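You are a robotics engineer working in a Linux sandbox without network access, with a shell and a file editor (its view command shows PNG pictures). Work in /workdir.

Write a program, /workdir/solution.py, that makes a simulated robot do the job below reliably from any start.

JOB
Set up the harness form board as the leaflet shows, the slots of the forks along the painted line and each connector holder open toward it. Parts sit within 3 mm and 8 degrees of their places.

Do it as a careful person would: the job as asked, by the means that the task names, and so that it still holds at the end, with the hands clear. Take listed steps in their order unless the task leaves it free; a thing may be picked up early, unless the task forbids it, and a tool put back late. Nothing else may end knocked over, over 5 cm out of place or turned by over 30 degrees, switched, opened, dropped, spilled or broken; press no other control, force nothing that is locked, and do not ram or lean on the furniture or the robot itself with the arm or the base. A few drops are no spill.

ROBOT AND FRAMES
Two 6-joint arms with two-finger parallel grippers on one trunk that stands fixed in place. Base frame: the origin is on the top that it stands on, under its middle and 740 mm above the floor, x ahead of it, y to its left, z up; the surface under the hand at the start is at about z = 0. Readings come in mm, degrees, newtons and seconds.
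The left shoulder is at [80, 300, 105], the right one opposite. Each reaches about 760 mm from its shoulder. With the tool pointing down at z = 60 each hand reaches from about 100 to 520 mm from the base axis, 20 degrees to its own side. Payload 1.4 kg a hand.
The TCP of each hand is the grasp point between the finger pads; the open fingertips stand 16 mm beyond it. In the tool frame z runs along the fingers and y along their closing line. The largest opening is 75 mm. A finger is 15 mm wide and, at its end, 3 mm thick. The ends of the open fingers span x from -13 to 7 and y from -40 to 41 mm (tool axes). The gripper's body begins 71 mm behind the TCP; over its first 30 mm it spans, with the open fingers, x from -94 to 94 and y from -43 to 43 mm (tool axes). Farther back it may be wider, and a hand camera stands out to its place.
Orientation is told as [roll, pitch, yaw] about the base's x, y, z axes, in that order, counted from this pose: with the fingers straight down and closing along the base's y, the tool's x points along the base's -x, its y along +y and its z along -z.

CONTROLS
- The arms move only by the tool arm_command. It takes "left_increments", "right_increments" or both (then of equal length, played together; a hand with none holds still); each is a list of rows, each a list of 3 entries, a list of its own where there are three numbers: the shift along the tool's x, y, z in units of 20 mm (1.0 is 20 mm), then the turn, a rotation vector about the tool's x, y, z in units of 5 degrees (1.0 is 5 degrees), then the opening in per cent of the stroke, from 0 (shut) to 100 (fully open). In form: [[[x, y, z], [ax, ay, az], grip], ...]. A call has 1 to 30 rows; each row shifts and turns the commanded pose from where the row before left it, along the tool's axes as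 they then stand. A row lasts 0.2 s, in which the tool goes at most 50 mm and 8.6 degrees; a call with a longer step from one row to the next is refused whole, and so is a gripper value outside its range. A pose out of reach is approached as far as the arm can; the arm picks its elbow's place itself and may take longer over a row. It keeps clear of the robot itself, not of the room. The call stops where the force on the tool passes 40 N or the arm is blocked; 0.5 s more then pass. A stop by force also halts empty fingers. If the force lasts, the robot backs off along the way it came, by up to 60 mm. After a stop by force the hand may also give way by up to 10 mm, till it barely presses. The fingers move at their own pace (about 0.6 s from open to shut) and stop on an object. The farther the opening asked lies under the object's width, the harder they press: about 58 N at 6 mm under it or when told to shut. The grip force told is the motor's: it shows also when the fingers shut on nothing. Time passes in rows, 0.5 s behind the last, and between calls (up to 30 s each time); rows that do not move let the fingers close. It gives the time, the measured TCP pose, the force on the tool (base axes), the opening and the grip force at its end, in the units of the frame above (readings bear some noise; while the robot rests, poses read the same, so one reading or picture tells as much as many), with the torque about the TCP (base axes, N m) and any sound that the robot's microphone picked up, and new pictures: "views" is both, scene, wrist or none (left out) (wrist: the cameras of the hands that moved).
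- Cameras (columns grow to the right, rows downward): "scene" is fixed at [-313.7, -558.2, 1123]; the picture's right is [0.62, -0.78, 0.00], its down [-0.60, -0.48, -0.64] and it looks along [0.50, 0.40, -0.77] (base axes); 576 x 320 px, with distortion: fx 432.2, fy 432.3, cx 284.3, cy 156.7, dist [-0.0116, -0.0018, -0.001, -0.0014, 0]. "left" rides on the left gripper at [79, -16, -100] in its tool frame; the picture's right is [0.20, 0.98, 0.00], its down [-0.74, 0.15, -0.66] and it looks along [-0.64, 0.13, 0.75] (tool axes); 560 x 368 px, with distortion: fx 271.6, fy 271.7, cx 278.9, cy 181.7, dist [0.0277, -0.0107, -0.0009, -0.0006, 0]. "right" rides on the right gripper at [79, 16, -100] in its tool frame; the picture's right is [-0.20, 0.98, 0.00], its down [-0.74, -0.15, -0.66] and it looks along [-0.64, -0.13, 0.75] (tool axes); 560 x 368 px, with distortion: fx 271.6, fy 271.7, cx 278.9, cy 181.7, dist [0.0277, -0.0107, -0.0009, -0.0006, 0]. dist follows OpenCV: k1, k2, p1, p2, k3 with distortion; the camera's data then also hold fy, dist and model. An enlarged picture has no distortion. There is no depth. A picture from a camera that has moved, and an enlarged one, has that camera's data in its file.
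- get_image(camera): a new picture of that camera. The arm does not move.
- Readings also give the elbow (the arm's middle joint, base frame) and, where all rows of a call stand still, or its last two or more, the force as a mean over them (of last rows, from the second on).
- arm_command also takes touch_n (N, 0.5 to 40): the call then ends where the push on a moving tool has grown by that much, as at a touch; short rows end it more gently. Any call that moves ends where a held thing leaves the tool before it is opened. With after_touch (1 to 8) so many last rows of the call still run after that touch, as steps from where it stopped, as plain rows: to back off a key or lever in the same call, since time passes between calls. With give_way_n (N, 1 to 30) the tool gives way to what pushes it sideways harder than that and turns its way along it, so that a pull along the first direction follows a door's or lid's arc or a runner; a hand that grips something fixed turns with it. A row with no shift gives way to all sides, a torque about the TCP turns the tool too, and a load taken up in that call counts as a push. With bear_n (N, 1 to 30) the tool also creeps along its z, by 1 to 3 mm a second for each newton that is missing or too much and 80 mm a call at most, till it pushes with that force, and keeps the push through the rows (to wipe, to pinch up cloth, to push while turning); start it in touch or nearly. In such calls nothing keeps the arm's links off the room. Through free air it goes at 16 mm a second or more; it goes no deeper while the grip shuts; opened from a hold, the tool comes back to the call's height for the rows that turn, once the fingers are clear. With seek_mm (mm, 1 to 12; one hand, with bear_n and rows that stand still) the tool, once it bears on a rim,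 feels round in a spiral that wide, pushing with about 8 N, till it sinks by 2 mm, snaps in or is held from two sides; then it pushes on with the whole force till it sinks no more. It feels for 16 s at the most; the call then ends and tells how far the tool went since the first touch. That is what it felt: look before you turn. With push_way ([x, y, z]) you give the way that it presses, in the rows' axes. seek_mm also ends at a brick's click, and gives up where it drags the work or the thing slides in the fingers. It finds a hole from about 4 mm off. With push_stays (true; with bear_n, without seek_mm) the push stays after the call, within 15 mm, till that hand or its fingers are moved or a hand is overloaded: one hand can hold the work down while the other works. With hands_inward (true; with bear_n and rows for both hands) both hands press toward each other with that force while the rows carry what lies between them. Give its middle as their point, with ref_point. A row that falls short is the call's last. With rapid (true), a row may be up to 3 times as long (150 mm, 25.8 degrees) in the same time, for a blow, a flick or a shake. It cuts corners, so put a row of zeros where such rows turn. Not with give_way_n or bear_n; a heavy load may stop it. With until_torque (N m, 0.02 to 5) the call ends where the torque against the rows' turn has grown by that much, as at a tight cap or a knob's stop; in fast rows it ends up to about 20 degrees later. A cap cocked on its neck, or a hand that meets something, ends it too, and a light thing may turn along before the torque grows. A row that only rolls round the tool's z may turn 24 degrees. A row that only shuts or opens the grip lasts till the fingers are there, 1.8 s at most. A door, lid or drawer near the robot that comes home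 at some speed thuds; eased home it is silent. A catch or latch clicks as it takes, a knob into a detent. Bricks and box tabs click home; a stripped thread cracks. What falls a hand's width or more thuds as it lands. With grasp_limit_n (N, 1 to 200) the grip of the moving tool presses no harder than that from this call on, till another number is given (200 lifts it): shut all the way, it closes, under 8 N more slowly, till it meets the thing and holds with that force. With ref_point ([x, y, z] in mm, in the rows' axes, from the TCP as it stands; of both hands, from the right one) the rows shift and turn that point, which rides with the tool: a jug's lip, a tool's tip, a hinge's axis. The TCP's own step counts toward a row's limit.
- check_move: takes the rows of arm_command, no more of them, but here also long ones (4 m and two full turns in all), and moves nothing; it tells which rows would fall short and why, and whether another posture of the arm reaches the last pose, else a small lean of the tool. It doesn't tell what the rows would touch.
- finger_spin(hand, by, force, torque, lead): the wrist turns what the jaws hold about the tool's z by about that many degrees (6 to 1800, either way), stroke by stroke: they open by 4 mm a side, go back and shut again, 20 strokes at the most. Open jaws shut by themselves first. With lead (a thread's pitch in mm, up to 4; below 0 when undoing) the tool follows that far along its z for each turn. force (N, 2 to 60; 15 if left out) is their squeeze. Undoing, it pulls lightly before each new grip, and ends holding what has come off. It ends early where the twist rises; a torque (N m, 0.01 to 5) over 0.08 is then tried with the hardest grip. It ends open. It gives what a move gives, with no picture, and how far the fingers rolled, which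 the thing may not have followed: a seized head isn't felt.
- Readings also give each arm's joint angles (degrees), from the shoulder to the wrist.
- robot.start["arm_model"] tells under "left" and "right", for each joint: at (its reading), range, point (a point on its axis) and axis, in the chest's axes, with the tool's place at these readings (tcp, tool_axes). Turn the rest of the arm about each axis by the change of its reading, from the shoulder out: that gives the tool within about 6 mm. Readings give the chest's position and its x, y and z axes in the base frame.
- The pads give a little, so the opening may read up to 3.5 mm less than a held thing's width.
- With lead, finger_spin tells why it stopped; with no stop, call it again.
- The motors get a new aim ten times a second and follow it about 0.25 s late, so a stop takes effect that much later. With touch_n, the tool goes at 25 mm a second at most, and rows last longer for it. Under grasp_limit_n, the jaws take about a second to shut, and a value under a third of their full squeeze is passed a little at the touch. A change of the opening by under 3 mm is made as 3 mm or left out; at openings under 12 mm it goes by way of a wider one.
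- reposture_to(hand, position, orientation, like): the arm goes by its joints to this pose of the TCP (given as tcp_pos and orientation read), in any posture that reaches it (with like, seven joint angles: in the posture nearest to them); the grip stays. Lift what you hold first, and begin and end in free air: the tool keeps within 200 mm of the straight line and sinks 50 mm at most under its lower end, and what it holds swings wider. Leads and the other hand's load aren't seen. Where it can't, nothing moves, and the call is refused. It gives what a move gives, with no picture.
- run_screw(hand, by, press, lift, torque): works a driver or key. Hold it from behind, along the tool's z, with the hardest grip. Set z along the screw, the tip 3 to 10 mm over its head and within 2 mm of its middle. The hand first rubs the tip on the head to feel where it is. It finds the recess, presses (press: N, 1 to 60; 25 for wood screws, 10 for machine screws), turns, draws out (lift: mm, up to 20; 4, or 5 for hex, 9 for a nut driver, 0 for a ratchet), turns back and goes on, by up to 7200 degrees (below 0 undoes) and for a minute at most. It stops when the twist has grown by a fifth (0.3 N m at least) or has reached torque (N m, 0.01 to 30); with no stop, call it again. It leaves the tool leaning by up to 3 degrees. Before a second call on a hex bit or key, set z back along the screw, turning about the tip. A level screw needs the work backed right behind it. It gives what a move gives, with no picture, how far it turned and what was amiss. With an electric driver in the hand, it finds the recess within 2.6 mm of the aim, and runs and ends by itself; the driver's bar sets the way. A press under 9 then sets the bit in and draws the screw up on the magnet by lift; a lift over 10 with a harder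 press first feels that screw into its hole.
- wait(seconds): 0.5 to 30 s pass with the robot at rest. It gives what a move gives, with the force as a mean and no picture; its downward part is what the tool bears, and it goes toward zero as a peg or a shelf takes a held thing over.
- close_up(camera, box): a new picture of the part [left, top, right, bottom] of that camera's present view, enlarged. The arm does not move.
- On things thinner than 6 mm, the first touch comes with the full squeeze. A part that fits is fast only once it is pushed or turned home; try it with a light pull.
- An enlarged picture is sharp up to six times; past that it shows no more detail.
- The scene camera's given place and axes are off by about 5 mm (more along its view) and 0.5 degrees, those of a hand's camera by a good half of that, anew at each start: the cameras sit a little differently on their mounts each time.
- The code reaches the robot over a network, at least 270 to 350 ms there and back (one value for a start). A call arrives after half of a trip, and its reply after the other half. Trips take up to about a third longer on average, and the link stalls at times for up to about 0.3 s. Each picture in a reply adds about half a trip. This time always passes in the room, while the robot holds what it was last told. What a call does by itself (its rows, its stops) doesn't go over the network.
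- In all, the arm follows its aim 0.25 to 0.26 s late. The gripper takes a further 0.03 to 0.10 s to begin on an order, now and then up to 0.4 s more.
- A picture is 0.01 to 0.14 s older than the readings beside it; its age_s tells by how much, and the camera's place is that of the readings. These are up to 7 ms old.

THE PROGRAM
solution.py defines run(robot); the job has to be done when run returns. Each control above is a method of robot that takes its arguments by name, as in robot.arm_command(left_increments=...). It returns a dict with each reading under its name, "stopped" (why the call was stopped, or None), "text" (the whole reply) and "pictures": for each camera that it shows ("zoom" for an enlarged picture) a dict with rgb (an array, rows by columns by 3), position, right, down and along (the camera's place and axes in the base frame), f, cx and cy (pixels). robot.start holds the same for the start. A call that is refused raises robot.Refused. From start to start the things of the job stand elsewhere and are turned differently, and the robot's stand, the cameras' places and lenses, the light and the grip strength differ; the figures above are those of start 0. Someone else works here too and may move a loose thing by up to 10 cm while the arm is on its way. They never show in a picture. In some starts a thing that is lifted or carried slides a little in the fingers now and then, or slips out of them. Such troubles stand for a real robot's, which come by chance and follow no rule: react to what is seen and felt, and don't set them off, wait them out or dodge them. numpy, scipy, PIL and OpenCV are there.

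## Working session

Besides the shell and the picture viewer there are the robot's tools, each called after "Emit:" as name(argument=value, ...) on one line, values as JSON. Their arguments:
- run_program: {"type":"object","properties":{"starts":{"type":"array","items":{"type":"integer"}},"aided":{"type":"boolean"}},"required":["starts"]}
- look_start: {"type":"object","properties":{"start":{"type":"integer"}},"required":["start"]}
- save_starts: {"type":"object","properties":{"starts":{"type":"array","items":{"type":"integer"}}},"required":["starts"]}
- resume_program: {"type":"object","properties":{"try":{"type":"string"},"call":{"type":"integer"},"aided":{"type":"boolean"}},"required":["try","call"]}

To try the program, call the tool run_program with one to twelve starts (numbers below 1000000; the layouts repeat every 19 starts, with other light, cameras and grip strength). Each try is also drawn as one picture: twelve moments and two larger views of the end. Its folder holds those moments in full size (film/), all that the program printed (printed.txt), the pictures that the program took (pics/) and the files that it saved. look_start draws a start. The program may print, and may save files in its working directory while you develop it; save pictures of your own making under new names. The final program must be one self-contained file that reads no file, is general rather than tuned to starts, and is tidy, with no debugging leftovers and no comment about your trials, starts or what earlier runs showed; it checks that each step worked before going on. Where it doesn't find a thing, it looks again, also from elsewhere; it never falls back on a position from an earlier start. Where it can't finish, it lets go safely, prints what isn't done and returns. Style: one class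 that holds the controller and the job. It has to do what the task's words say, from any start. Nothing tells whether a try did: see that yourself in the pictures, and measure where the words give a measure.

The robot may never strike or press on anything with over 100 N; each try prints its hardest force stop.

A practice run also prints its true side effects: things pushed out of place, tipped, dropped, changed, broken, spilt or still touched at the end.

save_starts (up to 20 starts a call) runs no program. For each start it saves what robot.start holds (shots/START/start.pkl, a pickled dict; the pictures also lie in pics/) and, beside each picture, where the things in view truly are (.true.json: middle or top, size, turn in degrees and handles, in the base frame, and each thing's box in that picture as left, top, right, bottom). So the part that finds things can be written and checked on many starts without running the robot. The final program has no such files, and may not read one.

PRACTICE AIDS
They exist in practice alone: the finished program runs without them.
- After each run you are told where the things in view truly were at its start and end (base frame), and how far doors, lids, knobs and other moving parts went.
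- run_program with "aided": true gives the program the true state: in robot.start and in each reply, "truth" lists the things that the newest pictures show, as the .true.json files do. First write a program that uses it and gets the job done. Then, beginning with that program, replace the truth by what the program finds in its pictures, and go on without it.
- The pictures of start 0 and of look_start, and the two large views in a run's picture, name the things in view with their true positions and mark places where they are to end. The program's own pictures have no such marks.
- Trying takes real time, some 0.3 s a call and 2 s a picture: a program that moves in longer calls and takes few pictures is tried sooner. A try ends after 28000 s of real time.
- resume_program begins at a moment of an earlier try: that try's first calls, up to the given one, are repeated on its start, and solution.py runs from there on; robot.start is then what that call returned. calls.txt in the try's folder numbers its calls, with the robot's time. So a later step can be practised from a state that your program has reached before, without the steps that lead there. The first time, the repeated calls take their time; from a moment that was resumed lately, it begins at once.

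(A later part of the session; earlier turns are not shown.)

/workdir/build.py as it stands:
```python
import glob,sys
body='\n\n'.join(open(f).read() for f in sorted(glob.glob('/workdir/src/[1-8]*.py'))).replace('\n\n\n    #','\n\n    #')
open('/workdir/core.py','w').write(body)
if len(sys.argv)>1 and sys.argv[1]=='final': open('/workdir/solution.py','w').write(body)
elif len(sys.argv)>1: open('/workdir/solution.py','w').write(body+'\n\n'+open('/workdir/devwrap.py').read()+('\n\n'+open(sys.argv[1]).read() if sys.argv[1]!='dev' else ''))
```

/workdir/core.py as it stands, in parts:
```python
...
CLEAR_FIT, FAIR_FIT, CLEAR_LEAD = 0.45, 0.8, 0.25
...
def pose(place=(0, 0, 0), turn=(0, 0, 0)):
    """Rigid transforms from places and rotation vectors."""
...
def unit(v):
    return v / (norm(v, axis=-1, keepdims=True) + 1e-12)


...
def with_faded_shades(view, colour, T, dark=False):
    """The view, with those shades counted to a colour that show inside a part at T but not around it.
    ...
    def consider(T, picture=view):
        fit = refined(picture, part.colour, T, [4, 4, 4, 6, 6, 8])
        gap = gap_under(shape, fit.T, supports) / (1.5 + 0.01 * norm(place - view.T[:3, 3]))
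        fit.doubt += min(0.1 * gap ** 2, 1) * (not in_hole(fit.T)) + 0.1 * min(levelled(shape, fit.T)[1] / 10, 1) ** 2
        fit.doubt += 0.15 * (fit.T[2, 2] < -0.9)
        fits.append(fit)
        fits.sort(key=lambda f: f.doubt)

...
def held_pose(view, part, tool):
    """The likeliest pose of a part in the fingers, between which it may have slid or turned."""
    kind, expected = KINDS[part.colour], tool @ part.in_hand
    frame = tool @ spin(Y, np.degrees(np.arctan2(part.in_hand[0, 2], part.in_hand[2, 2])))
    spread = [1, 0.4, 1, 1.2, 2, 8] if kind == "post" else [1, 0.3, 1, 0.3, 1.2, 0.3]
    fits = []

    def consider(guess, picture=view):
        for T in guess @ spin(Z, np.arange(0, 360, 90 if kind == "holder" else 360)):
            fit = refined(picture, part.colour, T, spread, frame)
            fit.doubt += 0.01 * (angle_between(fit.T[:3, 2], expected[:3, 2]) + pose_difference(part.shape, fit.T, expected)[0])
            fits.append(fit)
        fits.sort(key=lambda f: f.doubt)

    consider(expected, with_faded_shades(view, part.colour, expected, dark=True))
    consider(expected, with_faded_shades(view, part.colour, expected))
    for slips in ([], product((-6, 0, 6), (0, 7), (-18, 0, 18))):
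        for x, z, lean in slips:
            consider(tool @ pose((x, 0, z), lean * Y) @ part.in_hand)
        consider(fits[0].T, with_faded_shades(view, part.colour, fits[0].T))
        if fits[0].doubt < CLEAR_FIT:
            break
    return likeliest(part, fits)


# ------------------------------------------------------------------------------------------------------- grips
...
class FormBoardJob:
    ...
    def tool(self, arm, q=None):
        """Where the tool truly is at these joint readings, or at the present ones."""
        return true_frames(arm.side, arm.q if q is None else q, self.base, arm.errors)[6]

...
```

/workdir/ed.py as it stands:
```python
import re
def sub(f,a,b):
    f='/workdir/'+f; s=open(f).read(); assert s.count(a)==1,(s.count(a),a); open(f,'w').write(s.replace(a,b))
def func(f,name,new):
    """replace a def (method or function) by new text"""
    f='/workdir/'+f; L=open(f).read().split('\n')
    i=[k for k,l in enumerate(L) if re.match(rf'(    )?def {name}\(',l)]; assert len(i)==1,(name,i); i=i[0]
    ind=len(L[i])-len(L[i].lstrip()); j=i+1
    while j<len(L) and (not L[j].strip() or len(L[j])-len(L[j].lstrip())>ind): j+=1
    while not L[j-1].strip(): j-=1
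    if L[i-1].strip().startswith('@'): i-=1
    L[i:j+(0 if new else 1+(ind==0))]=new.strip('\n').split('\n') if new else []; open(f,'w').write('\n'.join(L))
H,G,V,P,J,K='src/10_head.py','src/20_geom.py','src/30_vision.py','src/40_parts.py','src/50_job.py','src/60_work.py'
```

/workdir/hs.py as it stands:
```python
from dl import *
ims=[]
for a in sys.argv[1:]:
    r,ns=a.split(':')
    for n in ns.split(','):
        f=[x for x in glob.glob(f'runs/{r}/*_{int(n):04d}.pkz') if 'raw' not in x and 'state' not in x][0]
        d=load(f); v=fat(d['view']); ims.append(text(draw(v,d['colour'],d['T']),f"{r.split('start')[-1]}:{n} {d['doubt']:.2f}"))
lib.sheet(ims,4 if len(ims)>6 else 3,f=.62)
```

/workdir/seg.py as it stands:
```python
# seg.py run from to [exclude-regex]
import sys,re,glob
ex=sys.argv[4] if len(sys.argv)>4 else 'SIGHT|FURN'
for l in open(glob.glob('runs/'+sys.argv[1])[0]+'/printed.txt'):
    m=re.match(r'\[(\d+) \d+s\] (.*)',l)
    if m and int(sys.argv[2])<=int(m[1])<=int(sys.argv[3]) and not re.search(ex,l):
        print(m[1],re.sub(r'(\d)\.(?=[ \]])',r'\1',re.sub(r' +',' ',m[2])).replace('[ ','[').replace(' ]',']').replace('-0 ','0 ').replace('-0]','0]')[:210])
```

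```bash
cd /workdir && python rep.py '021_*'; python seg.py 021_start124 105 200 'SIGHT|FURN|glide' | head -60
```

```text
021_start117 i*3 | 73:bla in | 98:gre in | 124:red in | 151:red in | 177:yel in | 202:yel in | 230:yel in | 257:blu(7.5s) in | 284:blu in | 311:blu in | 341:blu_ bed | 366:blu_ in i*4 «calls 416 pics 137 sim 657s real 703s (robot 584s)»
021_start122 i*4 | 72:bla in | 99:gre in | 124:red_ bed | 147:red_ in | 176:red in | 203:yel in | 228:yel in | 253:yel in | 280:blu(9.8s) in | 305:blu in | 333:blu in | 358:blu_ bed | 381:blu_ held?blu423 in id?blu428 i*4 «calls 459 pics 153 sim 734s real 805s (robot 652s)»
021_start123 i*3 | 65:bla in | 93:gre chk*3 R103 R105 MISS106 | 106:gre id?gre112 id?gre113 lose-gre113 i*3 | 125:gre_ bed | 148:gre-NONE NUDGE148 i | 152:gre R160 MISS163 | 163:gre chk*3 id?gre172 id?gre173 id?gre174 lose-gre174 i | 180:gre-NONE NUDGE180 chk*2 R187 R188 i | 193:gre R200 MISS203 | 203:gre chk*3 id?gre212 id?gre213 id?gre214 lose-gre214 i*2 chk i | 231:gre-NONE NUDGE231 i | 235:gre R242 MISS245 | 245:gre chk*3 id?gre254 id?gre255 id?gre256 id?gre257 lose-gre257 i*2 | 267:gre-NONE NUDGE267 i*3 | 286:gre_ bed | 309:gre_ in | 335:gre in | 360:red in | 387:yel in | 412:yel in | 441:yel_ held?blu467 in | 472:yel in | 497:blu in | 526:blu in | 552:blu in | 581:blu MISS608 | 608:blu id?blu612 lose-blu612 i*2 | 619:blu_ id?blu628 | 629:blu_ bed | 653:blu_ R659 in | 682:blu-NONE NUDGE682 i | 686:blu-NONE NUDGE686 i | 692:blu in i*3 «calls 745 pics 234 sim 1184s real 1167s (robot 939s)»
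021_start124 i*5 | 75:bla in | 100:gre NOTIN124 NOTIN137 NOTIN150 NOTIN163 NOTIN179 NOTIN193 bed LAY_DOWN202 | 204:gre_ in | 234:gre in | 262:red in | 289:yel in | 315:yel in | 340:yel in | 370:blu in | 395:blu in | 421:blu in | 446:blu_ bed | 471:blu_ held?blu496 in i*5 «calls 530 pics 169 sim 798s real 880s (robot 744s)»
021_start125 i*5 | 69:bla lose-yel85 in | 96:gre in | 126:red in | 151:yel in | 177:yel in | 203:yel_ in | 234:blu in | 264:blu held?blu279 held?blu284 in | 289:blu in | 314:blu in i*3 «calls 362 pics 124 sim 532s real 577s (robot 466s)»
021_start126 i*3 id?yel66 i | 75:bla in | 104:gre_ bed i | 137:gre_ bed | 160:gre_ in | 185:gre in | 213:red in | 240:yel in | 270:yel in | 300:yel in | 327:blu in | 353:blu in | 380:blu in | 411:blu_ | 415:blu-NONE NUDGE415 i | 419:blu-NONE NUDGE419 i | 430:blu_ bed | 454:blu_ held?blu480 in i*4 «calls 511 pics 166 sim 834s real 872s (robot 711s)»
021_start127 id?bla42 i*3 id?yel59 i*6 | 85:bla_ in | 113:gre in | 138:red id?red144 lose-red144 i | 148:red_ in | 173:red in | 200:yel(13.4s) in | 225:yel(9.5s) in | 254:yel_ bed | 277:yel_ in | 306:blu in | 332:blu in | 360:blu in | 387:blu in i*2 «calls 440 pics 146 sim 696s real 782s (robot 621s)»
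021_start129 i*6 | 71:bla_ bed i | 98:bla_ in | 125:bla in | 151:gre_ bed i | 178:gre_ in | 204:gre in | 229:red in | 255:yel in | 280:yel in | 306:yel in | 334:blu in | 359:blu in | 389:blu in | 415:blu held?blu435 in i*3 «calls 461 pics 154 sim 700s real 793s (robot 649s)»
021_start130 i*5 | 75:bla held?bla103 in | 108:bla in | 136:gre in | 163:gre in | 188:red in | 216:yel in | 246:yel in | 271:yel_ chk bed | 295:yel_ in R324 | 326:blu chk R328 chk R330 chk R332 chk R334 chk R336 chk R338 chk R340 chk R342 chk R344 chk R346 chk R348 chk R350 chk R352 chk R354 in | 381:blu in | 407:blu in | 434:blu in i*3 «calls 482 pics 148 sim 712s real 765s (robot 633s)»
021_start132 i*4 | 77:bla NOTIN107 in | 125:gre_ bed | 148:gre_ in | 175:red in | 202:yel(8.0s) in | 229:yel in | 255:yel in | 286:blu in | 314:blu in | 342:blu in | 367:blu in i*3 «calls 417 pics 138 sim 643s real 718s (robot 594s)»
110 FINGERS 0 -> 29.4 59.9 F [7.1 -7.2 1]
111 TAKE None ['left']
115 HELD green change [1.3 0.1 -0.3 0.1 -0.6 0.1] doubt 0.61 lead 0.19 [0.01 0.59 0.34] 2.4s green at [69.3 -153.3 58.5] tilt 0.9 yaw 89.9 | err [2.2 -4.9 -2.5] dtilt -1.1 dyaw -0.1
119 PRESS (7,) {'rows': 10} -> 16.0 moved [0.72 -0.51 -6.9] [-0.2 0 0.3] F [2.4 0 10.4]
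120 PRESS (6, 6) {} -> 16.0 moved [-0.23 -0.67 -0.01] [-0.2 -0.1 -5] F [-0.7 -0.1 9.2]
121 PRESS (6, -12) {} -> 15.9 moved [1.29 -0.76 -0.06] [-0.4 0 10.4] F [1.4 0.7 8.5]
122 PRESS (6, 6) {} -> 15.9 moved [0.09 1.1 -0.07] [0.3 -0.3 -4.8] F [-3.9 -0.1 9]
124 HELD green change [0.1 0 0.1 0.1 0 0] doubt 0.76 lead 0.04 [0.01 0.43 0.37] 1.0s green at [72.2 -156.4 37.5] tilt 0.9 yaw 90.8 | err [1.3 -3.8 -4.5] dtilt -0.1 dyaw -0.2
124 INSERT False ['left']
129 HELD green change [0.1 0.1 0.1 0.1 0 0.1] doubt 0.59 lead 0.21 [0.01 0.59 0.32] 1.1s green at [69.9 -156 55.8] tilt 0.2 yaw 89.8 | err [0.8 -5.5 -3.2] dtilt -0.8 dyaw -0.2
132 PRESS (7,) {'rows': 10} -> 15.8 moved [0.31 -0.4 -6.32] [-0.1 -0.1 0] F [-1.3 -0.2 10.1]
133 PRESS (6, 6) {} -> 16.0 moved [0.16 0.58 0.18] [-0.1 -0.1 -4.9] F [-3.9 -0.1 9.2]
134 PRESS (6, -12) {} -> 16.2 moved [0.57 -1.73 0.23] [-0.1 -0.4 10.8] F [3.2 0.7 9.1]
135 PRESS (6, 6) {} -> 15.9 moved [0.16 0.27 -0.31] [-0.1 -0.1 -5.1] F [-3.5 0.5 8.5]
137 HELD green change [0.1 0 0.1 0.1 -0.2 0] doubt 0.72 lead 0.08 [0.01 0.47 0.36] 2.1s green at [71.3 -156.3 37.5] tilt 0.8 yaw 90.7 | err [1.3 -4.8 -4.5] dtilt -0.2 dyaw -0.3
137 INSERT False ['left']
142 HELD green change [-0.2 0 -0.1 0.1 0.1 0.1] doubt 0.61 lead 0.19 [0.01 0.56 0.32] 3.4s green at [68.9 -156.2 55] tilt 0.3 yaw 89.6 | err [0.9 -5.7 -3] dtilt -0.7 dyaw -0.4
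145 PRESS (7,) {'rows': 10} -> 16.2 moved [-0.43 0.35 -7.93] [0 0 0.2] F [1.4 -0.7 9.5]
146 PRESS (6, 6) {} -> 15.9 moved [0.09 -0.16 -0.26] [0.1 -0.1 -4.5] F [-5.6 0.7 8.8]
147 PRESS (6, -12) {} -> 16.2 moved [1.42 -0.89 0.21] [-0.5 0.2 10.3] F [1.9 -0.6 9.3]
148 PRESS (6, 6) {} -> 15.7 moved [0.45 0.4 -0.47] [0.3 -0.2 -4.6] F [-3.9 0.4 10.2]
150 HELD green change [0 -0.1 0 0 -0.1 0] doubt 0.72 lead 0.08 [0.01 0.46 0.36] 1.0s green at [70.3 -155.7 37.2] tilt 0.2 yaw 91.2 | err [1.3 -4.2 -4.8] dtilt -0.8 dyaw 0.2
150 INSERT False ['left']
155 HELD green change [0.1 0 0 0.1 -0.1 0] doubt 0.58 lead 0.22 [0.01 0.59 0.31] 1.3s green at [70.3 -156.5 56.4] tilt 0.4 yaw 89.6 | err [1.2 -6 -2.6] dtilt -0.6 dyaw 0.6
158 PRESS (7,) {'rows': 10} -> 16.1 moved [0.07 0.2 -8] [-0.1 0 0] F [0.9 0.4 7.4]
159 PRESS (6, 6) {} -> 15.9 moved [0.12 0.12 -0.24] [0.1 0 -4.6] F [-3.6 -0.2 6.5]
160 PRESS (6, -12) {} -> 16.2 moved [1.01 -0.63 0.33] [-0.2 0.1 10.4] F [3.8 -0.1 8.4]
161 PRESS (6, 6) {} -> 16.0 moved [0.16 0.51 -0.25] [0.3 -0.1 -4.7] F [-3.9 -0.3 8.8]
163 HELD green change [0 -0.1 0 0 -0.1 0] doubt 0.70 lead 0.10 [0.01 0.47 0.34] 1.3s green at [71.8 -156.7 37.5] tilt 0.3 yaw 91.1 | err [1.9 -4.2 -4.5] dtilt -0.7 dyaw 0.1
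163 INSERT False ['left']
168 HELD green change [0.1 0 0 0 0 0] doubt 0.58 lead 0.22 [0.01 0.58 0.29] 1.5s green at [69.8 -156.7 55.5] tilt 0.4 yaw 89.5 | err [1.9 -4.3 -2.5] dtilt -0.6 dyaw 0.5
174 PRESS (7,) {'rows': 10} -> 16.3 moved [-1.42 0.59 -5.89] [0.1 0.3 0.1] F [0.6 -0.7 9.3]
175 PRESS (6, 6) {} -> 16.2 moved [0.36 0.15 -0.08] [0.1 0.2 -5.4] F [-5 -0.5 7.4]
176 PRESS (6, -12) {} -> 16.0 moved [0.68 -1.56 -0.15] [-0.3 -0.5 10.7] F [-2.6 1.8 5.9]
177 PRESS (6, 6) {} -> 15.8 moved [0.35 0.1 -0.21] [0.2 0.2 -4.5] F [-4.6 0.1 8.2]
179 HELD green change [0.1 -0.1 0 0 -0.1 0] doubt 0.69 lead 0.11 [0.01 0.48 0.33] 1.2s green at [72.2 -155.9 37.4] tilt 0.2 yaw 91.1 | err [1.2 -4.2 -4.6] dtilt -0.8 dyaw 0.1
179 INSERT False ['left']
184 HELD green change [0 0 0 0 0 0] doubt 0.59 lead 0.21 [0.01 0.56 0.28] 1.0s green at [70.3 -156.5 55.6] tilt 0.4 yaw 89.4 | err [1.2 -6 -2.4] dtilt -0.6 dyaw 0.4
188 PRESS (7,) {'rows': 10} -> 16.1 moved [0.32 -0.11 -5.22] [-0.2 -0.2 0.1] F [-4.6 0.1 7.9]
189 PRESS (6, 6) {} -> 16.1 moved [-0.22 -0.29 0.05] [0 -0.3 -5.4] F [-3.9 0.9 7.3]
190 PRESS (6, -12) {} -> 16.3 moved [1.45 0.04 0.22] [-0.1 0.1 10.6] F [3.2 -0.2 7]
191 PRESS (6, 6) {} -> 16.0 moved [-0.09 0.03 -0.37] [0.1 -0.3 -4.8] F [2 -1 11.5]
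193 HELD green change [0.1 -0.1 0 -0.1 -0.1 0] doubt 0.67 lead 0.13 [0.01 0.5 0.32] 1.3s green at [71.3 -154 37.5] tilt 0.5 yaw 90.5 | err [2.2 -4.5 -4.5] dtilt -0.5 dyaw 0.5
193 INSERT False ['left']
199 PRESS (3,) {'rows': 6} -> 20.1 moved [0.34 -0.21 -6.61] [0 0 0] F [0.6 0 1.1]
199 LOWER True ['left']
200 FINGERS 50.0 -> 50.1 0.0 F [-0.1 0 1.8]
```

```bash
cd /workdir && python seg.py 021_start124 100 112 'FURN|glide'; cat dl.py; python hs.py 021_start124:105,115,124,137 2>&1 | tail -3; ls runs/021_start124/*01[01]*.pkz
```

```text
100 ID black at [-69.2 -155.5 26.4] tilt 1.9 yaw 90.7 | err [1.4 -0.8 -0.6] dtilt 1.9 dyaw 0.7 doubt 0.37 lead 0.25 [0.03 0.88 0.29] dist 192 1.0s
100 NEXT green 0.5s ('green at [145.9 -374.7 21.3] tilt 0.0 yaw -174.7 | err [2.3 -0.4 -0.7] dtilt 0.0 dyaw -1.7', array([70., -156]))
100 PLAN green 0.4s 37 ['left lean -15 close 180 tip [-3 0 22] -> [70 -156 5] up']
104 ID green at [147.9 -374.9 24.9] tilt 1.7 yaw -173.4 | err [4.3 -0.6 2.9] dtilt 1.7 dyaw -0.4 doubt 0.31 lead 0.25 [0 0.98 0.45] dist 187 0.5s
104 PLAN green 0.2s 38 ['left lean -20 close 180 tip [-4 0 23] -> [70 -156 5] up']
110 FINGERS 0 -> 29.4 59.9 F [7.1 -7.2 1]
111 TAKE None ['left']
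from core import *
import pickle,gzip,glob,lib,time,sys
np.set_printoptions(suppress=True,linewidth=220,precision=2)
def load(f): return pickle.load(gzip.open(f))
def fat(d):
    v=Record(**d); v.rgb=cv2.imdecode(d['rgb'],1).astype(np.float32); v.tints=tints(v.rgb); return v
def draw(v,colour=None,T=None,g=.7,col=(255,255,255),im=None):
    im=(255*(v.rgb/255)**g).astype(np.uint8) if im is None else im
    if T is not None:
        p,n=outline(v,SHAPES[KINDS[colour]].pieces,inv(v.T)@T,.7)
        for u,ok in zip(pixels(v,p),visible(v,p)): cv2.circle(im,tuple((u*16).astype(int)),16,col if ok else (255,0,255),-1,shift=4)
    return im
def text(im,s,y=24): cv2.putText(im,s,(4,y),0,.8,(0,0,0),4); cv2.putText(im,s,(4,y),0,.8,(255,255,255),2); return im
def edge(im,m,col): cv2.drawContours(im,cv2.findContours(m.astype(np.uint8),cv2.RETR_LIST,cv2.CHAIN_APPROX_NONE)[0],-1,col); return im
def job_of(f):
    j=FormBoardJob.__new__(FormBoardJob); vars(j).update(load(f) if isinstance(f,str) else f)
    j.ground=np.stack(np.meshgrid(np.arange(-350,400,2.0),np.arange(-700,700,2.0),[0]),-1)[:,:,0]; return j
    f=[x for x in glob.glob(f'runs/{r}/*_{int(n):04d}.pkz') if 'raw' not in x and 'state' not in x][0]
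      ~~~~~~~~~~~~~~~~~~~~~~~~~~~~~~~~~~~~~~~~~~~~~~~~~~~~~~~~~~~~~~~~~~~~~~~~~~~~~~~~~~~~~~~~~~~~~^^^
IndexError: list index out of range
runs/021_start124/held_0115.pkz
runs/021_start124/id_0100.pkz
runs/021_start124/id_0104.pkz
runs/021_start124/raw_0103.pkz
runs/021_start124/raw_0114.pkz
```

```bash
cd /workdir && python hs.py 021_start124:104,115,124,137 2>&1 | tail -3; grep -n "def sheet" -A8 lib.py
```

```text
81:def sheet(ims,n,name='tmp/m.png',f=1):
82-    H=max(i.shape[0] for i in ims);W=max(i.shape[1] for i in ims)
83-    ims=[np.pad(i,((0,H-i.shape[0]),(0,W-i.shape[1]),(0,0))) for i in ims]
84-    while len(ims)%n: ims.append(ims[0]*0)
85-    m=np.vstack([np.hstack(ims[k:k+n]) for k in range(0,len(ims),n)])
86-    if f!=1: m=cv2.resize(m,None,fx=f,fy=f,interpolation=cv2.INTER_AREA)
87-    cv2.imwrite(name,m[:,:,::-1])
88-def extra(r):
89-    std=('time','left_','right_','chest','left joints allow','right joints allow')
```

View /workdir/tmp/m.png

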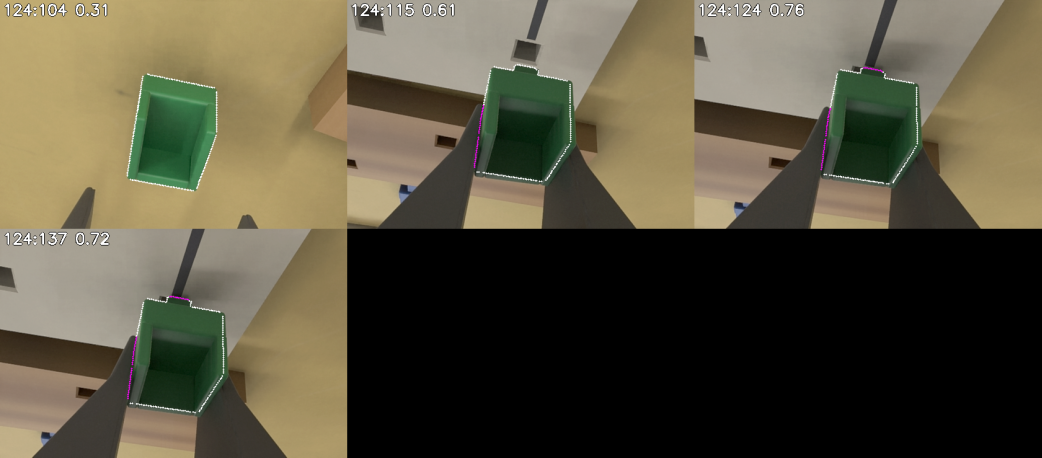

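```bash
cd /workdir && python build.py && (time python t8.py '02[1]_*' held > tmp/h0.txt) 2>&1 | grep real; tail -3 tmp/h0.txt; wc -l tmp/h0.txt
cat > e12.py <<'E'
from ed import *
sub(P,"""    for slips in ([], product((-6, 0, 6), (0, 7), (-18, 0, 18))):
        for x, z, lean in slips:
            consider(tool @ pose((x, 0, z), lean * Y) @ part.in_hand)
        consider(fits[0].T, with_faded_shades(view, part.colour, fits[0].T))
        if fits[0].doubt < CLEAR_FIT:
            break
""","""    for slips in ([], product((-6, 0, 6), (0, 7), (-18, 0, 18))):
        for x, z, lean in slips:
            consider(tool @ pose((x, 0, z), lean * Y) @ part.in_hand)
        consider(fits[0].T, with_faded_shades(view, part.colour, fits[0].T))
        nearer = pose(4 * unit(view.T[:3, 3] - tool[:3, 3])) @ fits[0].T
        consider(nearer, with_faded_shades(view, part.colour, nearer))
        if fits[0].doubt < CLEAR_FIT:
            break
""")
E
python e12.py && python build.py && python t8.py '02[1]_*' held > tmp/h1.txt; tail -3 tmp/h1.txt; wc -l tmp/h1.txt; grep 124 tmp/h1.txt
```

```text
real	0m39.432s
253 fail 8 unclear 67 p50/p90 [0.52 0.43 0.52 0.46 0.25] [1.91 1.31 1.49 1.26 0.9 ]
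253 fail 8 unclear 68 p50/p90 [0.5  0.43 0.51 0.46 0.26] [1.96 1.29 1.49 1.24 1.03]
time 0.2628372375201802
36 tmp/h0.txt
253 fail 8 unclear 67 p50/p90 [0.52 0.43 0.52 0.46 0.25] [1.91 1.31 1.49 1.26 0.9 ]
253 fail 8 unclear 55 p50/p90 [0.52 0.42 0.5  0.45 0.26] [1.89 1.   1.31 1.29 1.05]
time 0.2726453227016766
22 tmp/h1.txt
tart124/held_0496 blue 4.58->4.58 lead -3.78 [1.   0.82 1.  ] [ 0.7 -1.  -0.2 -0.7 -0.1]
```

```bash
cd /workdir && cat tmp/h1.txt
```

```text
tart117/held_0146 red 0.65->0.68 lead 0.12 [0.   0.55 0.5 ] [2.3 0.7 3.2 1.8 0.2]
tart122/held_0423 blue 5.40->5.40 lead -4.60 [1. 0. 1.] [-1.1 -2.  -0.8 -0.4 -0.2]
tart123/held_0467 blue 4.64->4.64 lead -3.84 [1.   0.76 1.  ] [ 0.3 -0.4 -0.2 -0.4 -0.5]
tart123/held_0541 blue 0.69->0.71 lead 0.09 [0.02 0.52 0.34] [-3.4  1.7  2.2 -0.2  0.5]
tart123/held_0547 blue 0.37->0.39 lead 0.25 [0.02 0.87 0.42] [-3.8  0.9  1.4  0.3  0.2]
tart123/held_0645 blue 0.48->0.40 lead 0.25 [0.01 0.86 0.4 ] [-6.3  2.3  2.6  2.2  0. ]
tart124/held_0496 blue 4.58->4.58 lead -3.78 [1.   0.82 1.  ] [ 0.7 -1.  -0.2 -0.7 -0.1]
tart125/held_0279 blue 1.06->1.10 lead -0.30 [0.05 0.34 0.62] [ 0.2  0.5 -2.9  0.3  0.5]
tart125/held_0284 blue 1.17->1.10 lead -0.30 [0.04 0.39 0.8 ] [-0.4  1.2 -2.5  0.5  0.7]
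tart126/held_0123 green 0.49->0.48 lead 0.01 [0.   0.9  0.87] [ -8.5 -13.3  -0.9   2.3   0. ]
tart126/held_0470 blue 0.61->0.65 lead 0.15 [0.   0.72 0.85] [ 0.3  1.   0.2  0.3 -0.7]
tart126/held_0480 blue 4.51->4.50 lead -3.70 [1.   0.94 1.  ] [-3.6  0.6 -1.8  0.4  0.1]
tart129/held_0086 black 0.75->0.76 lead 0.04 [0.09 0.87 0.62] [-0.1 -0.   0.9  0.2 -0. ]
tart129/held_0430 blue 0.70->0.68 lead 0.12 [0.01 0.68 0.79] [-1.3  0.   0.3  0.  -0.5]
tart129/held_0435 blue 0.83->0.83 lead -0.03 [0.05 0.74 0.95] [-0.9  1.2  0.1  0.4  0.3]
tart130/held_0103 black 1.30->1.30 lead -0.50 [0.21 0.64 0.24] [ 0.2 -0.5  1.3 -0.3  0.3]
tart132/held_0098 black 0.53->0.49 lead 0.07 [0.02 0.84 0.33] [ 4.8  0.7 -6.  -3.6 -0.3]
tart132/held_0107 black 0.46->0.46 lead 0.25 [0.04 0.85 0.36] [ 1.   0.6  0.6 -6.4 -0. ]
tart132/held_0120 black 0.65->0.67 lead 0.13 [0.06 0.71 0.35] [ 0.4  0.5  1.3 -4.7  0.6]
253 fail 8 unclear 67 p50/p90 [0.52 0.43 0.52 0.46 0.25] [1.91 1.31 1.49 1.26 0.9 ]
253 fail 8 unclear 55 p50/p90 [0.52 0.42 0.5  0.45 0.26] [1.89 1.   1.31 1.29 1.05]
time 0.2726453227016766
```

View /workdir/tmp/m.png

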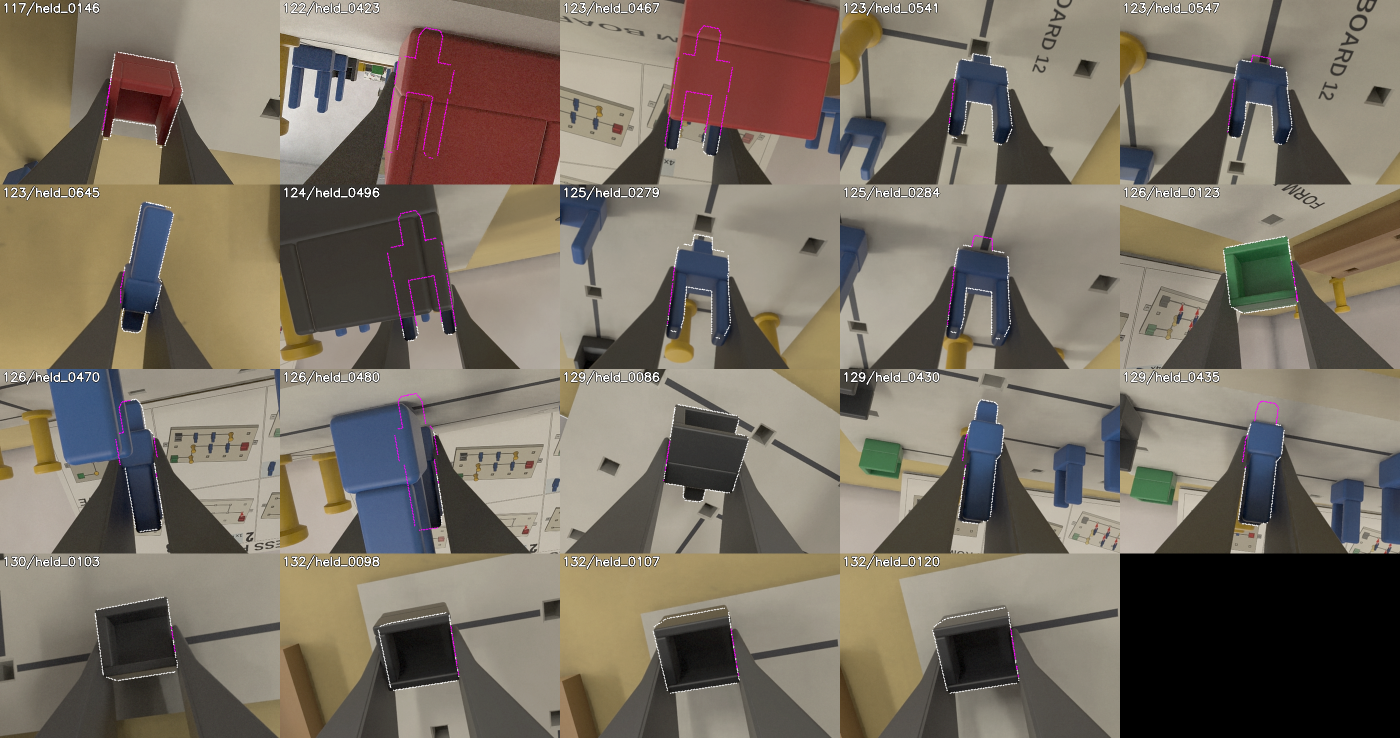

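```bash
cd /workdir && python seg.py 021_start123 93 200 'SIGHT|FURN|BLOB|INSPECT' | cut -c1-200 | head -70; cat x5.py; tail -30 runs/022_start0/printed.txt | grep -v '^$' | head; grep -v '^$' runs/022_start0/printed.txt | head -40
```

```text
93 ID black at [-69.9 -156 27] tilt 1.0 yaw 90.1 | err [0.7 -0.1 0] dtilt 1.0 dyaw 0.6 doubt 0.27 lead 0.25 [0.05 0.98 0.1] dist 193 0.6s
93 NEXT green 0.4s ('green at [-156.7 -225.2 21.3] tilt 0.0 yaw -56.2 | err [0.7 0.1 -0.7] dtilt 0.0 dyaw 0.4', array([70., -156]))
93 PLAN green 0.5s 56 ['right lean 20 close 180 tip [2 0 28] -> [70 -156 5] up']
94 CHECK right hand would fall short: row 19, 20 (row 19: the arm would meet the robot's body; short by 3.0 mm and 0.0 degrees; no clear posture reaches the last pose from here; it does with the tool 
94 PLAN green 0.2s 61 ['right lean 35 close 180 tip [6 0 24] -> [70 -156 5] up']
95 CHECK right hand would fall short: row 20, 21, 22, 27, 28 (row 20: the arm would meet the robot's body; short by 3.0 mm and 0.0 degrees; no clear posture reaches the last pose from here; it does wi
95 PLAN green 0.2s 64 ['right lean 30 close 0 tip [-6 0 23] -> [70 -156 5] up']
96 CHECK right hand would fall short: row 16, 17, 18, 19, 20, 21, 22, 23, 24, 25, 26, 27, 28 (row 16: the arm would meet the robot's body; short by 3.0 mm and 0.0 degrees; no clear posture reaches the
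96 PLAN green 0.3s 92 ['right lean 10 close 90 tip [0 0 26] -> [0 -156 5] up', 'right lean 0 close 0 tip [0 0 22] -> [70 -156 5] up']
100 ID green at [-157.1 -225.6 21.8] tilt 1.6 yaw -56.4 | err [0.3 -0.3 -0.2] dtilt 1.6 dyaw 0.2 doubt 0.18 lead 0.25 [0 0.99 0.4] dist 195 0.6s
100 PLAN green 0.3s 93 ['right lean 10 close 90 tip [0 0 26] -> [0 -156 5] up', 'right lean 0 close 0 tip [0 0 22] -> [70 -156 5] up']
102 glide True miss [0.5 -0.8 2.7] [0 0.1 -0.5] F [2 1.9 2] op 50.2 
103 REPLY ["right hand out of reach, approached as far as the arm can: row 1 (row 1: the arm would meet the robot's body; short by 7.0 mm and 0.0 degrees)"]
103 glide False miss [0.4 -0.9 14.7] [0 0.1 -0.5] F [2.3 1.7 1] op 50.2 
104 FINGERS 52.0 -> 50.2 0.0 F [2.8 1 1.7]
105 REPLY ["right hand out of reach, approached as far as the arm can: row 1 (row 1: the arm would meet the robot's body; short by 4.0 mm and 0.0 degrees)"]
105 glide False miss [0.4 -0.9 2.7] [0 0.1 -0.5] F [1.4 1.6 0.9] op 50.2 
106 TAKE None []
106 NEXT green 0.6s ('green at [-157 -225.6 21.3] tilt 0.0 yaw -56.4 | err [0.4 -0.2 -0.7] dtilt 0.0 dyaw 0.2', array([70., -156]))
106 PLAN green 0.4s 123 ['left lean -50 close -90 tip [0 -1 26] -> [-70 -78 5] up', 'right lean 0 close 0 tip [0 0 22] -> [70 -156 5] up']
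112 ID green at [-391.5 -221.5 14.8] tilt 88.8 yaw 31.3 up [1 -0.03 0.02] | err [-234.1 3.8 -7.2] dtilt 88.8 dyaw 87.8 doubt 2.20 lead -1.40 [0.3 0.33 0.76] dist 350 5.5s
113 ID green at [-185.7 -260.2 19.8] tilt 74.7 yaw 34.0 up [-0.96 -0.11 0.26] | err [-28.3 -34.8 -2.2] dtilt 74.7 dyaw 90.6 doubt 1.15 lead -0.35 [0.01 0.41 0.98] dist 176 2.2s
113 LOSE green [-157 -226 21]
125 ID green at [-156.8 -225.5 21.9] tilt 0.6 yaw -56.7 | err [0.6 -0.1 -0.1] dtilt 0.6 dyaw -0.1 doubt 0.19 lead 0.25 [0 1 0.46] dist 241 0.4s
125 NEXT green 0.8s ('blue at [170.9 -131.7 7.9] tilt 90.0 yaw -165.6 up [1 0 0] | err [-0.3 0.1 -0.1] dtilt -0.0', array([-70., 156]))
125 PLAN blue 0.8s 133 ['right lean -105 close 180 tip [-1 0 28] -> [-67 12 28] bed', 'left lean 45 close 0 tip [-1 0 41] -> [-70 156 5] up']
129 ID blue at [170.7 -131.8 7.2] tilt 90.5 yaw 75.7 up [1 0.02 -0.01] | err [-0.5 0 -0.8] dtilt 0.5 doubt 0.43 lead 0.25 [0.01 0.79 0.46] dist 188 0.3s
129 PLAN blue 0.4s 130 ['right lean -105 close 180 tip [-1 0 28] -> [-11 -68 28] bed', 'left lean 45 close 0 tip [-1 0 41] -> [-70 156 5] up']
131 glide True miss [1.9 0.2 1.3] [0 -0.3 0] F [-1 0.5 2.4] op 46.1 
132 glide True miss [0.1 -0.1 -0.3] [0 -0.3 0.1] F [1.9 0.7 0.9] op 46.1 
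133 glide True miss [-0.6 0.6 -0.4] [0.1 0.2 0.3] F [-4.3 -1.8 0.7] op 46.1 
134 glide True miss [-0.3 -0.2 -0.2] [0.1 0.3 0.2] F [0.8 0.4 1] op 46.1 
135 FINGERS 0 -> 25.3 56.5 F [3.7 1.3 5]
136 glide True miss [1.4 -0.5 -4.4] [-0.1 0.1 -0.2] F [2.9 0.6 -2.3] op 25.0 
136 TAKE None ['right']
140 HELD blue change [0.3 -0.2 -0.2 0.2 -0.2 0] doubt 0.27 lead 0.25 [0 0.95 0.5] 0.1s blue at [-0.8 -40.3 59.3] tilt 90.0 yaw 160.5 up [1 0 0] | err [-0.5 -0.7 0.3] dtilt -0.0
141 glide True miss [0.4 -0.1 2.6] [-0.1 -0.2 -0.2] F [-0.9 1 3] op 25.0 
142 glide True miss [-0.4 0 0.1] [-0.1 0.1 0.4] F [0.7 0 2.3] op 25.3 
143 PRESS (3,) {'rows': 6} -> 28.4 moved [0.13 0.28 -4.68] [0.1 0 0.1] F [2.5 2.7 6.6]
143 LOWER True ['right']
144 FINGERS 46.0 -> 46.1 0.1 F [-0.1 -1.2 0.6]
145 glide True miss [-0.4 0.9 -4.2] [0 -0.1 0.1] F [-0.6 -0.1 -2.8] op 46.1 
146 RELEASE None []
148 ID blue at [0 -39.7 28.4] tilt 89.6 yaw -145.4 up [1 0 0.01] | err [0.4 -0.1 0.4] dtilt -0.4 doubt 0.34 lead 0.25 [0 0.85 0.43] dist 186 0.3s
148 NEXT green 0.5s None
148 NUDGE ('green',) {'by_dragging': False}
152 ID green at [-156.5 -225.2 21.6] tilt 0.2 yaw -56.7 | err [0.9 0.1 -0.4] dtilt 0.2 dyaw -0.1 doubt 0.24 lead 0.25 [0 0.95 0.47] dist 235 0.3s
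152 NEXT green 0.2s ('green at [-156 -225.3 21.3] tilt 0.0 yaw -56.7 | err [1.4 0 -0.7] dtilt 0.0 dyaw -0.1', array([70., -156]))
152 PLAN green 0.1s 57 ['right lean 20 close 180 tip [2 0 28] -> [70 -156 5] up']
156 ID green at [-156.7 -225.5 23.4] tilt 1.4 yaw -56.4 | err [0.7 -0.2 1.4] dtilt 1.4 dyaw 0.1 doubt 0.26 lead 0.25 [0 0.98 0.5] dist 195 0.8s
156 PLAN green 0.4s 55 ['right lean 20 close 180 tip [2 0 28] -> [70 -156 5] up']
158 glide True miss [0.1 -1.7 0.8] [-0.2 -0.1 0.4] F [-0.2 0.5 1.6] op 39.0 
159 glide True miss [0.4 0.5 1.6] [0.1 -0.2 0.2] F [-0.1 1.8 4] op 39.0 
160 REPLY ["right hand out of reach, approached as far as the arm can: row 1 (row 1: the arm would meet the robot's body; short by 7.0 mm and 0.0 degrees)"]
160 glide False miss [0.5 0.5 6.6] [0.1 -0.2 0.3] F [-1.2 0.5 3.6] op 39.0 
161 FINGERS 39.0 -> 39.0 0.1 F [0.5 0.9 4.5]
162 glide True miss [0.5 0.5 -1.6] [0 -0.2 0.1] F [0 0.3 -0.7] op 39.0 
163 TAKE None []
163 NEXT green 0.5s ('green at [-156.8 -225.2 21.3] tilt 0.0 yaw -56.4 | err [0.6 0.2 -0.7] dtilt 0.0 dyaw 0.1', array([70., -156]))
163 PLAN green 0.5s 61 ['right lean 35 close 180 tip [6 0 24] -> [70 -156 5] up']
164 CHECK right hand would fall short: row 20 (row 20: the arm would meet the robot's body; short by 4.0 mm and 0.0 degrees; no clear posture reaches the last pose from here; it does with the tool tur
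164 PLAN green 0.2s 66 ['right lean 30 close 0 tip [-6 0 23] -> [70 -156 5] up']
165 CHECK right hand would fall short: row 22, 23, 24, 25, 26, 27, 28, 29, 30 (row 22: the arm would meet the robot's body; short by 8.0 mm and 0.0 degrees; no clear posture reaches the last pose from
165 PLAN green 0.3s 97 ['right lean 10 close 90 tip [0 0 26] -> [-70 -78 5] up', 'right lean 0 close 0 tip [0 0 22] -> [70 -156 5] up']
166 CHECK right hand would fall short: row 23, 24, 25, 26, 27, 28 (row 23: the arm would meet the robot's body; short by 4.0 mm and 0.0 degrees; no clear posture reaches the last pose from here; it do
166 PLAN green 0.3s 123 ['left lean -50 close -90 tip [0 -1 26] -> [-70 -78 5] up', 'right lean 0 close 0 tip [0 0 22] -> [70 -156 5] up']
172 ID green at [-364.3 -216.1 12.4] tilt 90.8 yaw 12.0 up [0 -1 -0.01] | err [-206.9 9.2 -9.6] dtilt 90.8 dyaw 68.5 doubt 2.35 lead -1.55 [0.41 0.53 0.55] dist 346 2.3s
173 ID green at [-356.3 -280.4 18.6] tilt 43.0 yaw 73.2 up [0.5 -0.46 0.73] | err [-198.9 -55 -3.4] dtilt 43.0 dyaw 129.8 doubt 1.87 lead -1.07 [0.23 0.31 0.39] dist 380 2.6s
174 ID green at [-155.7 -237.1 21.8] tilt 2.7 yaw -68.6 | err [1.7 -11.8 -0.2] dtilt 2.7 dyaw -12.1 doubt 1.08 lead -0.28 [0.01 0.36 0.95] dist 181 2.4s
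174 LOSE green [-157 -225 21]
LIMIT=3000
import re as _re
def own_room(arm,q,op):
    fr=true_frames(arm.side,q,np.zeros(3),np.zeros((5,6)))
    c=np.concatenate([apply(fr[6],arm.balls[:,:3]+op/2*arm.balls[:,4:]*Y)]+[apply(fr[l],[c]) for l,c,r in LINK_BALLS],1); r=np.r_[arm.balls[:,3],[b[2] for b in LINK_BALLS]]
    return np.min([box_distance(c,box(pose(m),h))-r for m,h in TRUNK],axis=(0,2)),(c[...,2]-r).min(1)
def main(job):
    for arm in job.arms: job.follow(arm,[PARKED])
    R=np.random.default_rng(1); out=[]
    for k in range(700):
        arm=job.arms[k%2]; op=(13,50,50)[k%3]; arm.grip=op
        while True:
            n=400
            place=R.uniform((20,-120,10),(260,450,130),(n,3))*(1,arm.side,1)
            T=pose(place)@spin(Z,R.uniform(0,360,n))@spin(Y,180-R.uniform(0,55,n))@spin(Z,R.uniform(0,360,n))
            q=joint_angles(arm.side,pose((-60,-300*arm.side,0))@T)
            room,h=own_room(arm,q,op); ok=(job.margin(q,q)>3)&(room<-3)&(room>-15)&(h>0)
            if not ok.any(): continue
            g=q[ok][0]; s=g+R.normal(size=(300,6))*(10,10,10,10,10,10)
            room,h=own_room(arm,s,op); ok=(job.margin(s,s)>3)&(room>45)&(h>0)
            if not ok.any(): continue
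            s=s[ok][np.argmin(norm(s[ok]-g,axis=1))]
            if own_room(arm,np.linspace(arm.q,s,20),op)[0].min()>40: break
        path=np.vstack([np.linspace(arm.q,s,9)[1:],np.linspace(s,g,23)[1:]])
        try: t=SPY._r.check_move(**{arm.name+'_increments':job.rows(arm,path)})['text']
        except SPY.Refused as e: continue
        out.append((arm.side,op,path,t))
    dump('self',dict(out=out,balls=[a.balls for a in job.arms]))
calls 2 pics 0 sim 6s real 166s (robot 3s)
calls 2 pics 0 sim 6s real 166s (robot 3s)
```

```bash
cd /workdir && python seg.py 021_start130 295 360 'SIGHT|FURN|BLOB|INSPECT' | cut -c1-220 | head -40; python seg.py 021_start126 411 432 'SIGHT|FURN|BLOB' | cut -c1-220
```

```text
295 ID yellow at [-0.6 41.5 31.9] tilt 88.1 yaw -72.0 up [0.83 0.56 0.03] | err [-0.4 0 0.9] dtilt -2.9 doubt 0.31 lead 0.13 [0 0.97 0.69] dist 186 0.4s
295 NEXT yellow 0.4s ('yellow at [-0.1 41.8 30.9] tilt 90.0 yaw -74.8 up [0.83 0.56 0] | err [0.2 0.2 -0.1] dtilt -1.0', array([-70., 78]))
295 PLAN yellow 0.3s 61 ['left lean -55 close -146 tip [-3 -2 55] -> [-70 78 5] up']
300 ID yellow at [-0.1 41.9 30.4] tilt 91.5 yaw -77.4 up [0.85 0.53 -0.03] | err [0.2 0.3 -0.6] dtilt 0.5 doubt 0.22 lead 0.25 [0 0.9 0.28] dist 190 0.4s
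300 PLAN yellow 0.3s 59 ['left lean -55 close -148 tip [-3 -2 55] -> [-70 78 5] up']
302 glide True miss [-0.4 -0.6 -0.2] [0.3 -0.4 -0.1] F [-0.4 -0.5 2.2] op 40.6 
303 glide True miss [1.2 1.3 0.7] [0.3 -0.4 0.1] F [-1.1 -1.6 1.8] op 40.6 
304 glide True miss [0.2 0.4 0.5] [0 -0.1 0] F [0.3 -2.4 0.4] op 40.6 
305 glide True miss [0.2 -0.1 0.8] [0.1 0.1 -0.1] F [-0.4 3 0] op 40.6 
306 glide True miss [0.2 -0.4 -0.1] [0 0.1 -0.1] F [-0.3 0.3 2.1] op 40.6 
307 FINGERS 0 -> 19.2 50.1 F [1 -1.9 0.2]
308 glide True miss [0 -0.2 -0.1] [-0.3 0.1 -0.1] F [-0.6 -1.3 -3.4] op 19.2 
308 TAKE None ['left']
312 HELD yellow change [2.9 0 0.8 -0.5 -2.3 -1.8] doubt 0.37 lead 0.25 [0 0.86 0.44] 0.2s yellow at [-71.5 79.1 66.4] tilt 2.6 yaw 88.4 | err [-0.4 -0.1 -0.6] dtilt 0.6 dyaw -0.3
313 glide True miss [0.6 1.3 0.7] [0 0.1 0.3] F [2.3 -1.2 1.9] op 19.2 
314 glide True miss [-0.1 -0.8 -0.5] [-0.1 0.2 -0.2] F [0 2.9 2.9] op 19.2 
315 glide True miss [0.7 0.4 -0.1] [-0.1 0 0] F [-0.2 -0.5 -1.6] op 19.2 
316 glide True miss [-0.1 -1.2 -0.2] [-0.1 0 -0.3] F [1.2 2.9 1.4] op 19.2 
317 glide True miss [0.9 0.1 0.4] [-0.1 -0.3 0] F [1.2 -1.2 0.7] op 19.2 
318 glide True miss [0.4 0.4 0.3] [-0.2 -0.4 0.1] F [1.9 -2 1.8] op 19.2 
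319 PRESS (7,) {'rows': 10} -> 2.7 moved [1.2 -2.27 -20.3] [-0.8 -0.9 -0.2] F [-3.5 2.2 9.1]
321 HELD yellow change [2 2.3 0.2 1.8 -1.5 -0.4] doubt 0.38 lead 0.25 [0 0.87 0.48] 0.1s yellow at [-69.3 77.2 33.4] tilt 0.7 yaw 89.4 | err [0 0.2 -2.6] dtilt -1.3 dyaw -0.3
321 INSERT True ['left']
322 FINGERS 40.8 -> 40.2 0.0 F [0.9 0.5 2.6]
323 glide True miss [-0.8 0.8 -3] [0.5 0.3 0.3] F [0.3 -0.8 -4.1] op 40.2 
324 REPLY ["left hand out of reach, approached as far as the arm can: row 3 (row 3: the arm would meet the robot's body; short by 10.0 mm and 0.0 degrees)"]
324 RELEASE None []
326 ID yellow at [-69.8 78.2 35.1] tilt 3.1 yaw 89.3 | err [0.4 0.1 -0.9] dtilt 3.1 dyaw -0.5 doubt 0.24 lead 0.25 [0 0.93 0.42] dist 148 0.5s
326 NEXT blue 2.9s ('blue at [22.8 -427.1 30.2] tilt 0.0 yaw 8.8 | err [0.1 1.4 -0.8] dtilt 0.0 dyaw 1.1', array([-70., 0]))
326 PLAN blue 0.2s 35 ['right lean -10 close 0 tip [2 0 31] -> [-70 0 5] up']
327 CHECK left hand would fall short: row 2, 3, 4, 5, 6, 7, 8, 9, 10, 11, 12, 13, 14, 15, 16, 17, 18, 19, 20, 21, 22, 23, 24, 25, 26, 27, 28, 29, 30 (row 2: the arm would meet the robot's body; short by 10.0 mm and
328 REPLY ["left hand out of reach, approached as far as the arm can: row 3 (row 3: the arm would meet the robot's body; short by 8.0 mm and 0.0 degrees)"]
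329 CHECK left hand would fall short: row 1, 2, 3, 4, 5, 6, 7, 8, 9, 10, 11, 12, 13, 14, 15, 16, 17, 18, 19, 20, 21, 22, 23, 24, 25, 26, 27, 28, 29, 30 (row 1: the arm would meet the robot's body; short by 9.0 mm a
330 REPLY ["left hand out of reach, approached as far as the arm can: row 2 (row 2: the arm would meet the robot's body; short by 7.0 mm and 0.0 degrees)"]
331 CHECK left hand would fall short: row 1, 2, 3, 4, 5, 6, 7, 8, 9, 10, 11, 12, 13, 14, 15, 16, 17, 18, 19, 20, 21, 22, 23, 24, 25, 26, 27, 28, 29, 30 (row 1: the arm would meet the robot's body; short by 9.0 mm a
332 REPLY ["left hand out of reach, approached as far as the arm can: row 2 (row 2: the arm would meet the robot's body; short by 4.0 mm and 0.0 degrees)"]
333 CHECK left hand would fall short: row 1, 2, 3, 4, 5, 6, 7, 8, 9, 10, 11, 12, 13, 14, 15, 16, 17, 18, 19, 20, 21, 22, 23, 24, 25, 26, 27, 28, 29, 30 (row 1: the arm would meet the robot's body; short by 9.0 mm a
334 REPLY ["left hand out of reach, approached as far as the arm can: row 2 (row 2: the arm would meet the robot's body; short by 7.0 mm and 0.0 degrees)"]
334 PLAN blue 0.3s 39 ['right lean -25 close 0 tip [5 0 32] -> [-70 0 5] up']
335 CHECK left hand would fall short: row 1, 2, 3, 4, 5, 6, 7, 8, 9, 10, 11, 12, 13, 14, 15, 16, 17, 18, 19, 20, 21, 22, 23, 24, 25, 26, 27, 28, 29, 30 (row 1: the arm would meet the robot's body; short by 9.0 mm a
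411 ID blue at [-69.9 -78.3 35.6] tilt 0.4 yaw 89.4 | err [-1.2 0.5 -0.4] dtilt 0.4 dyaw -0.6 doubt 0.28 lead 0.25 [0.01 1 0.63] dist 186 0.3s
411 NEXT blue 0.3s ('blue at [123.7 -178.9 12.9] tilt 90.0 yaw 135.2 up [0 1 0] | err [-1.7 0.3 -0.1] dtilt 0.0', array([0., 0]))
411 PLAN blue 0.3s 135 ['right lean -85 close -90 tip [0 -1 26] -> [-108 -349 13] bed', 'right lean -55 close -90 tip [0 -1 25] -> [0 0 5] up']
415 ID blue at [122.6 -179.8 13.9] tilt 90.8 yaw 135.1 up [-0.02 1 -0.01] | err [-2.7 -0.6 0.9] dtilt 0.8 doubt 0.41 lead 0.25 [0 0.85 0.6] dist 188 0.4s
415 PLAN blue 0.0s None None
415 NEXT blue 0.1s None
415 NUDGE ('blue',) {'by_dragging': False}
415 INSPECT [123 -180 13] 0
419 ID blue at [122.7 -180 13.6] tilt 89.9 yaw 135.4 up [0 1 0] | err [-2.6 -0.8 0.6] dtilt -0.1 doubt 0.31 lead 0.25 [0 0.92 0.54] dist 212 0.4s
419 NEXT blue 0.1s None
419 NUDGE ('blue',) {'by_dragging': True}
422 glide True miss [0.1 1.7 2.3] [0 0 0] F [0.9 -0.7 2] op 0.0 
423 glide True miss [0.8 0.1 -0.3] [0 0 -0.2] F [0.2 0.1 2.6] op 0.0 
425 glide True miss [8.4 -1.5 -4.4] [0 -1.1 0.4] F [-4.5 0.9 -1.8] op 0.0 
426 INSPECT [142 -185 13] 0
430 ID blue at [157.7 -186.9 12.4] tilt 89.1 yaw 135.2 up [0 1 0.02] | err [-2.3 -1 -0.6] dtilt -0.9 doubt 0.23 lead 0.25 [0 0.94 0.41] dist 236 0.3s
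430 NEXT blue 0.4s ('blue at [157.3 -187.2 12.9] tilt 90.0 yaw 135.2 up [0 1 0] | err [-2.7 -1.2 -0.1] dtilt 0.0', array([0., 0]))
430 PLAN blue 0.4s 116 ['right lean -100 close -90 tip [0 -5 27] -> [-249 -448 13] bed', 'right lean -55 close -90 tip [0 -1 25] -> [0 0 5] up']
```

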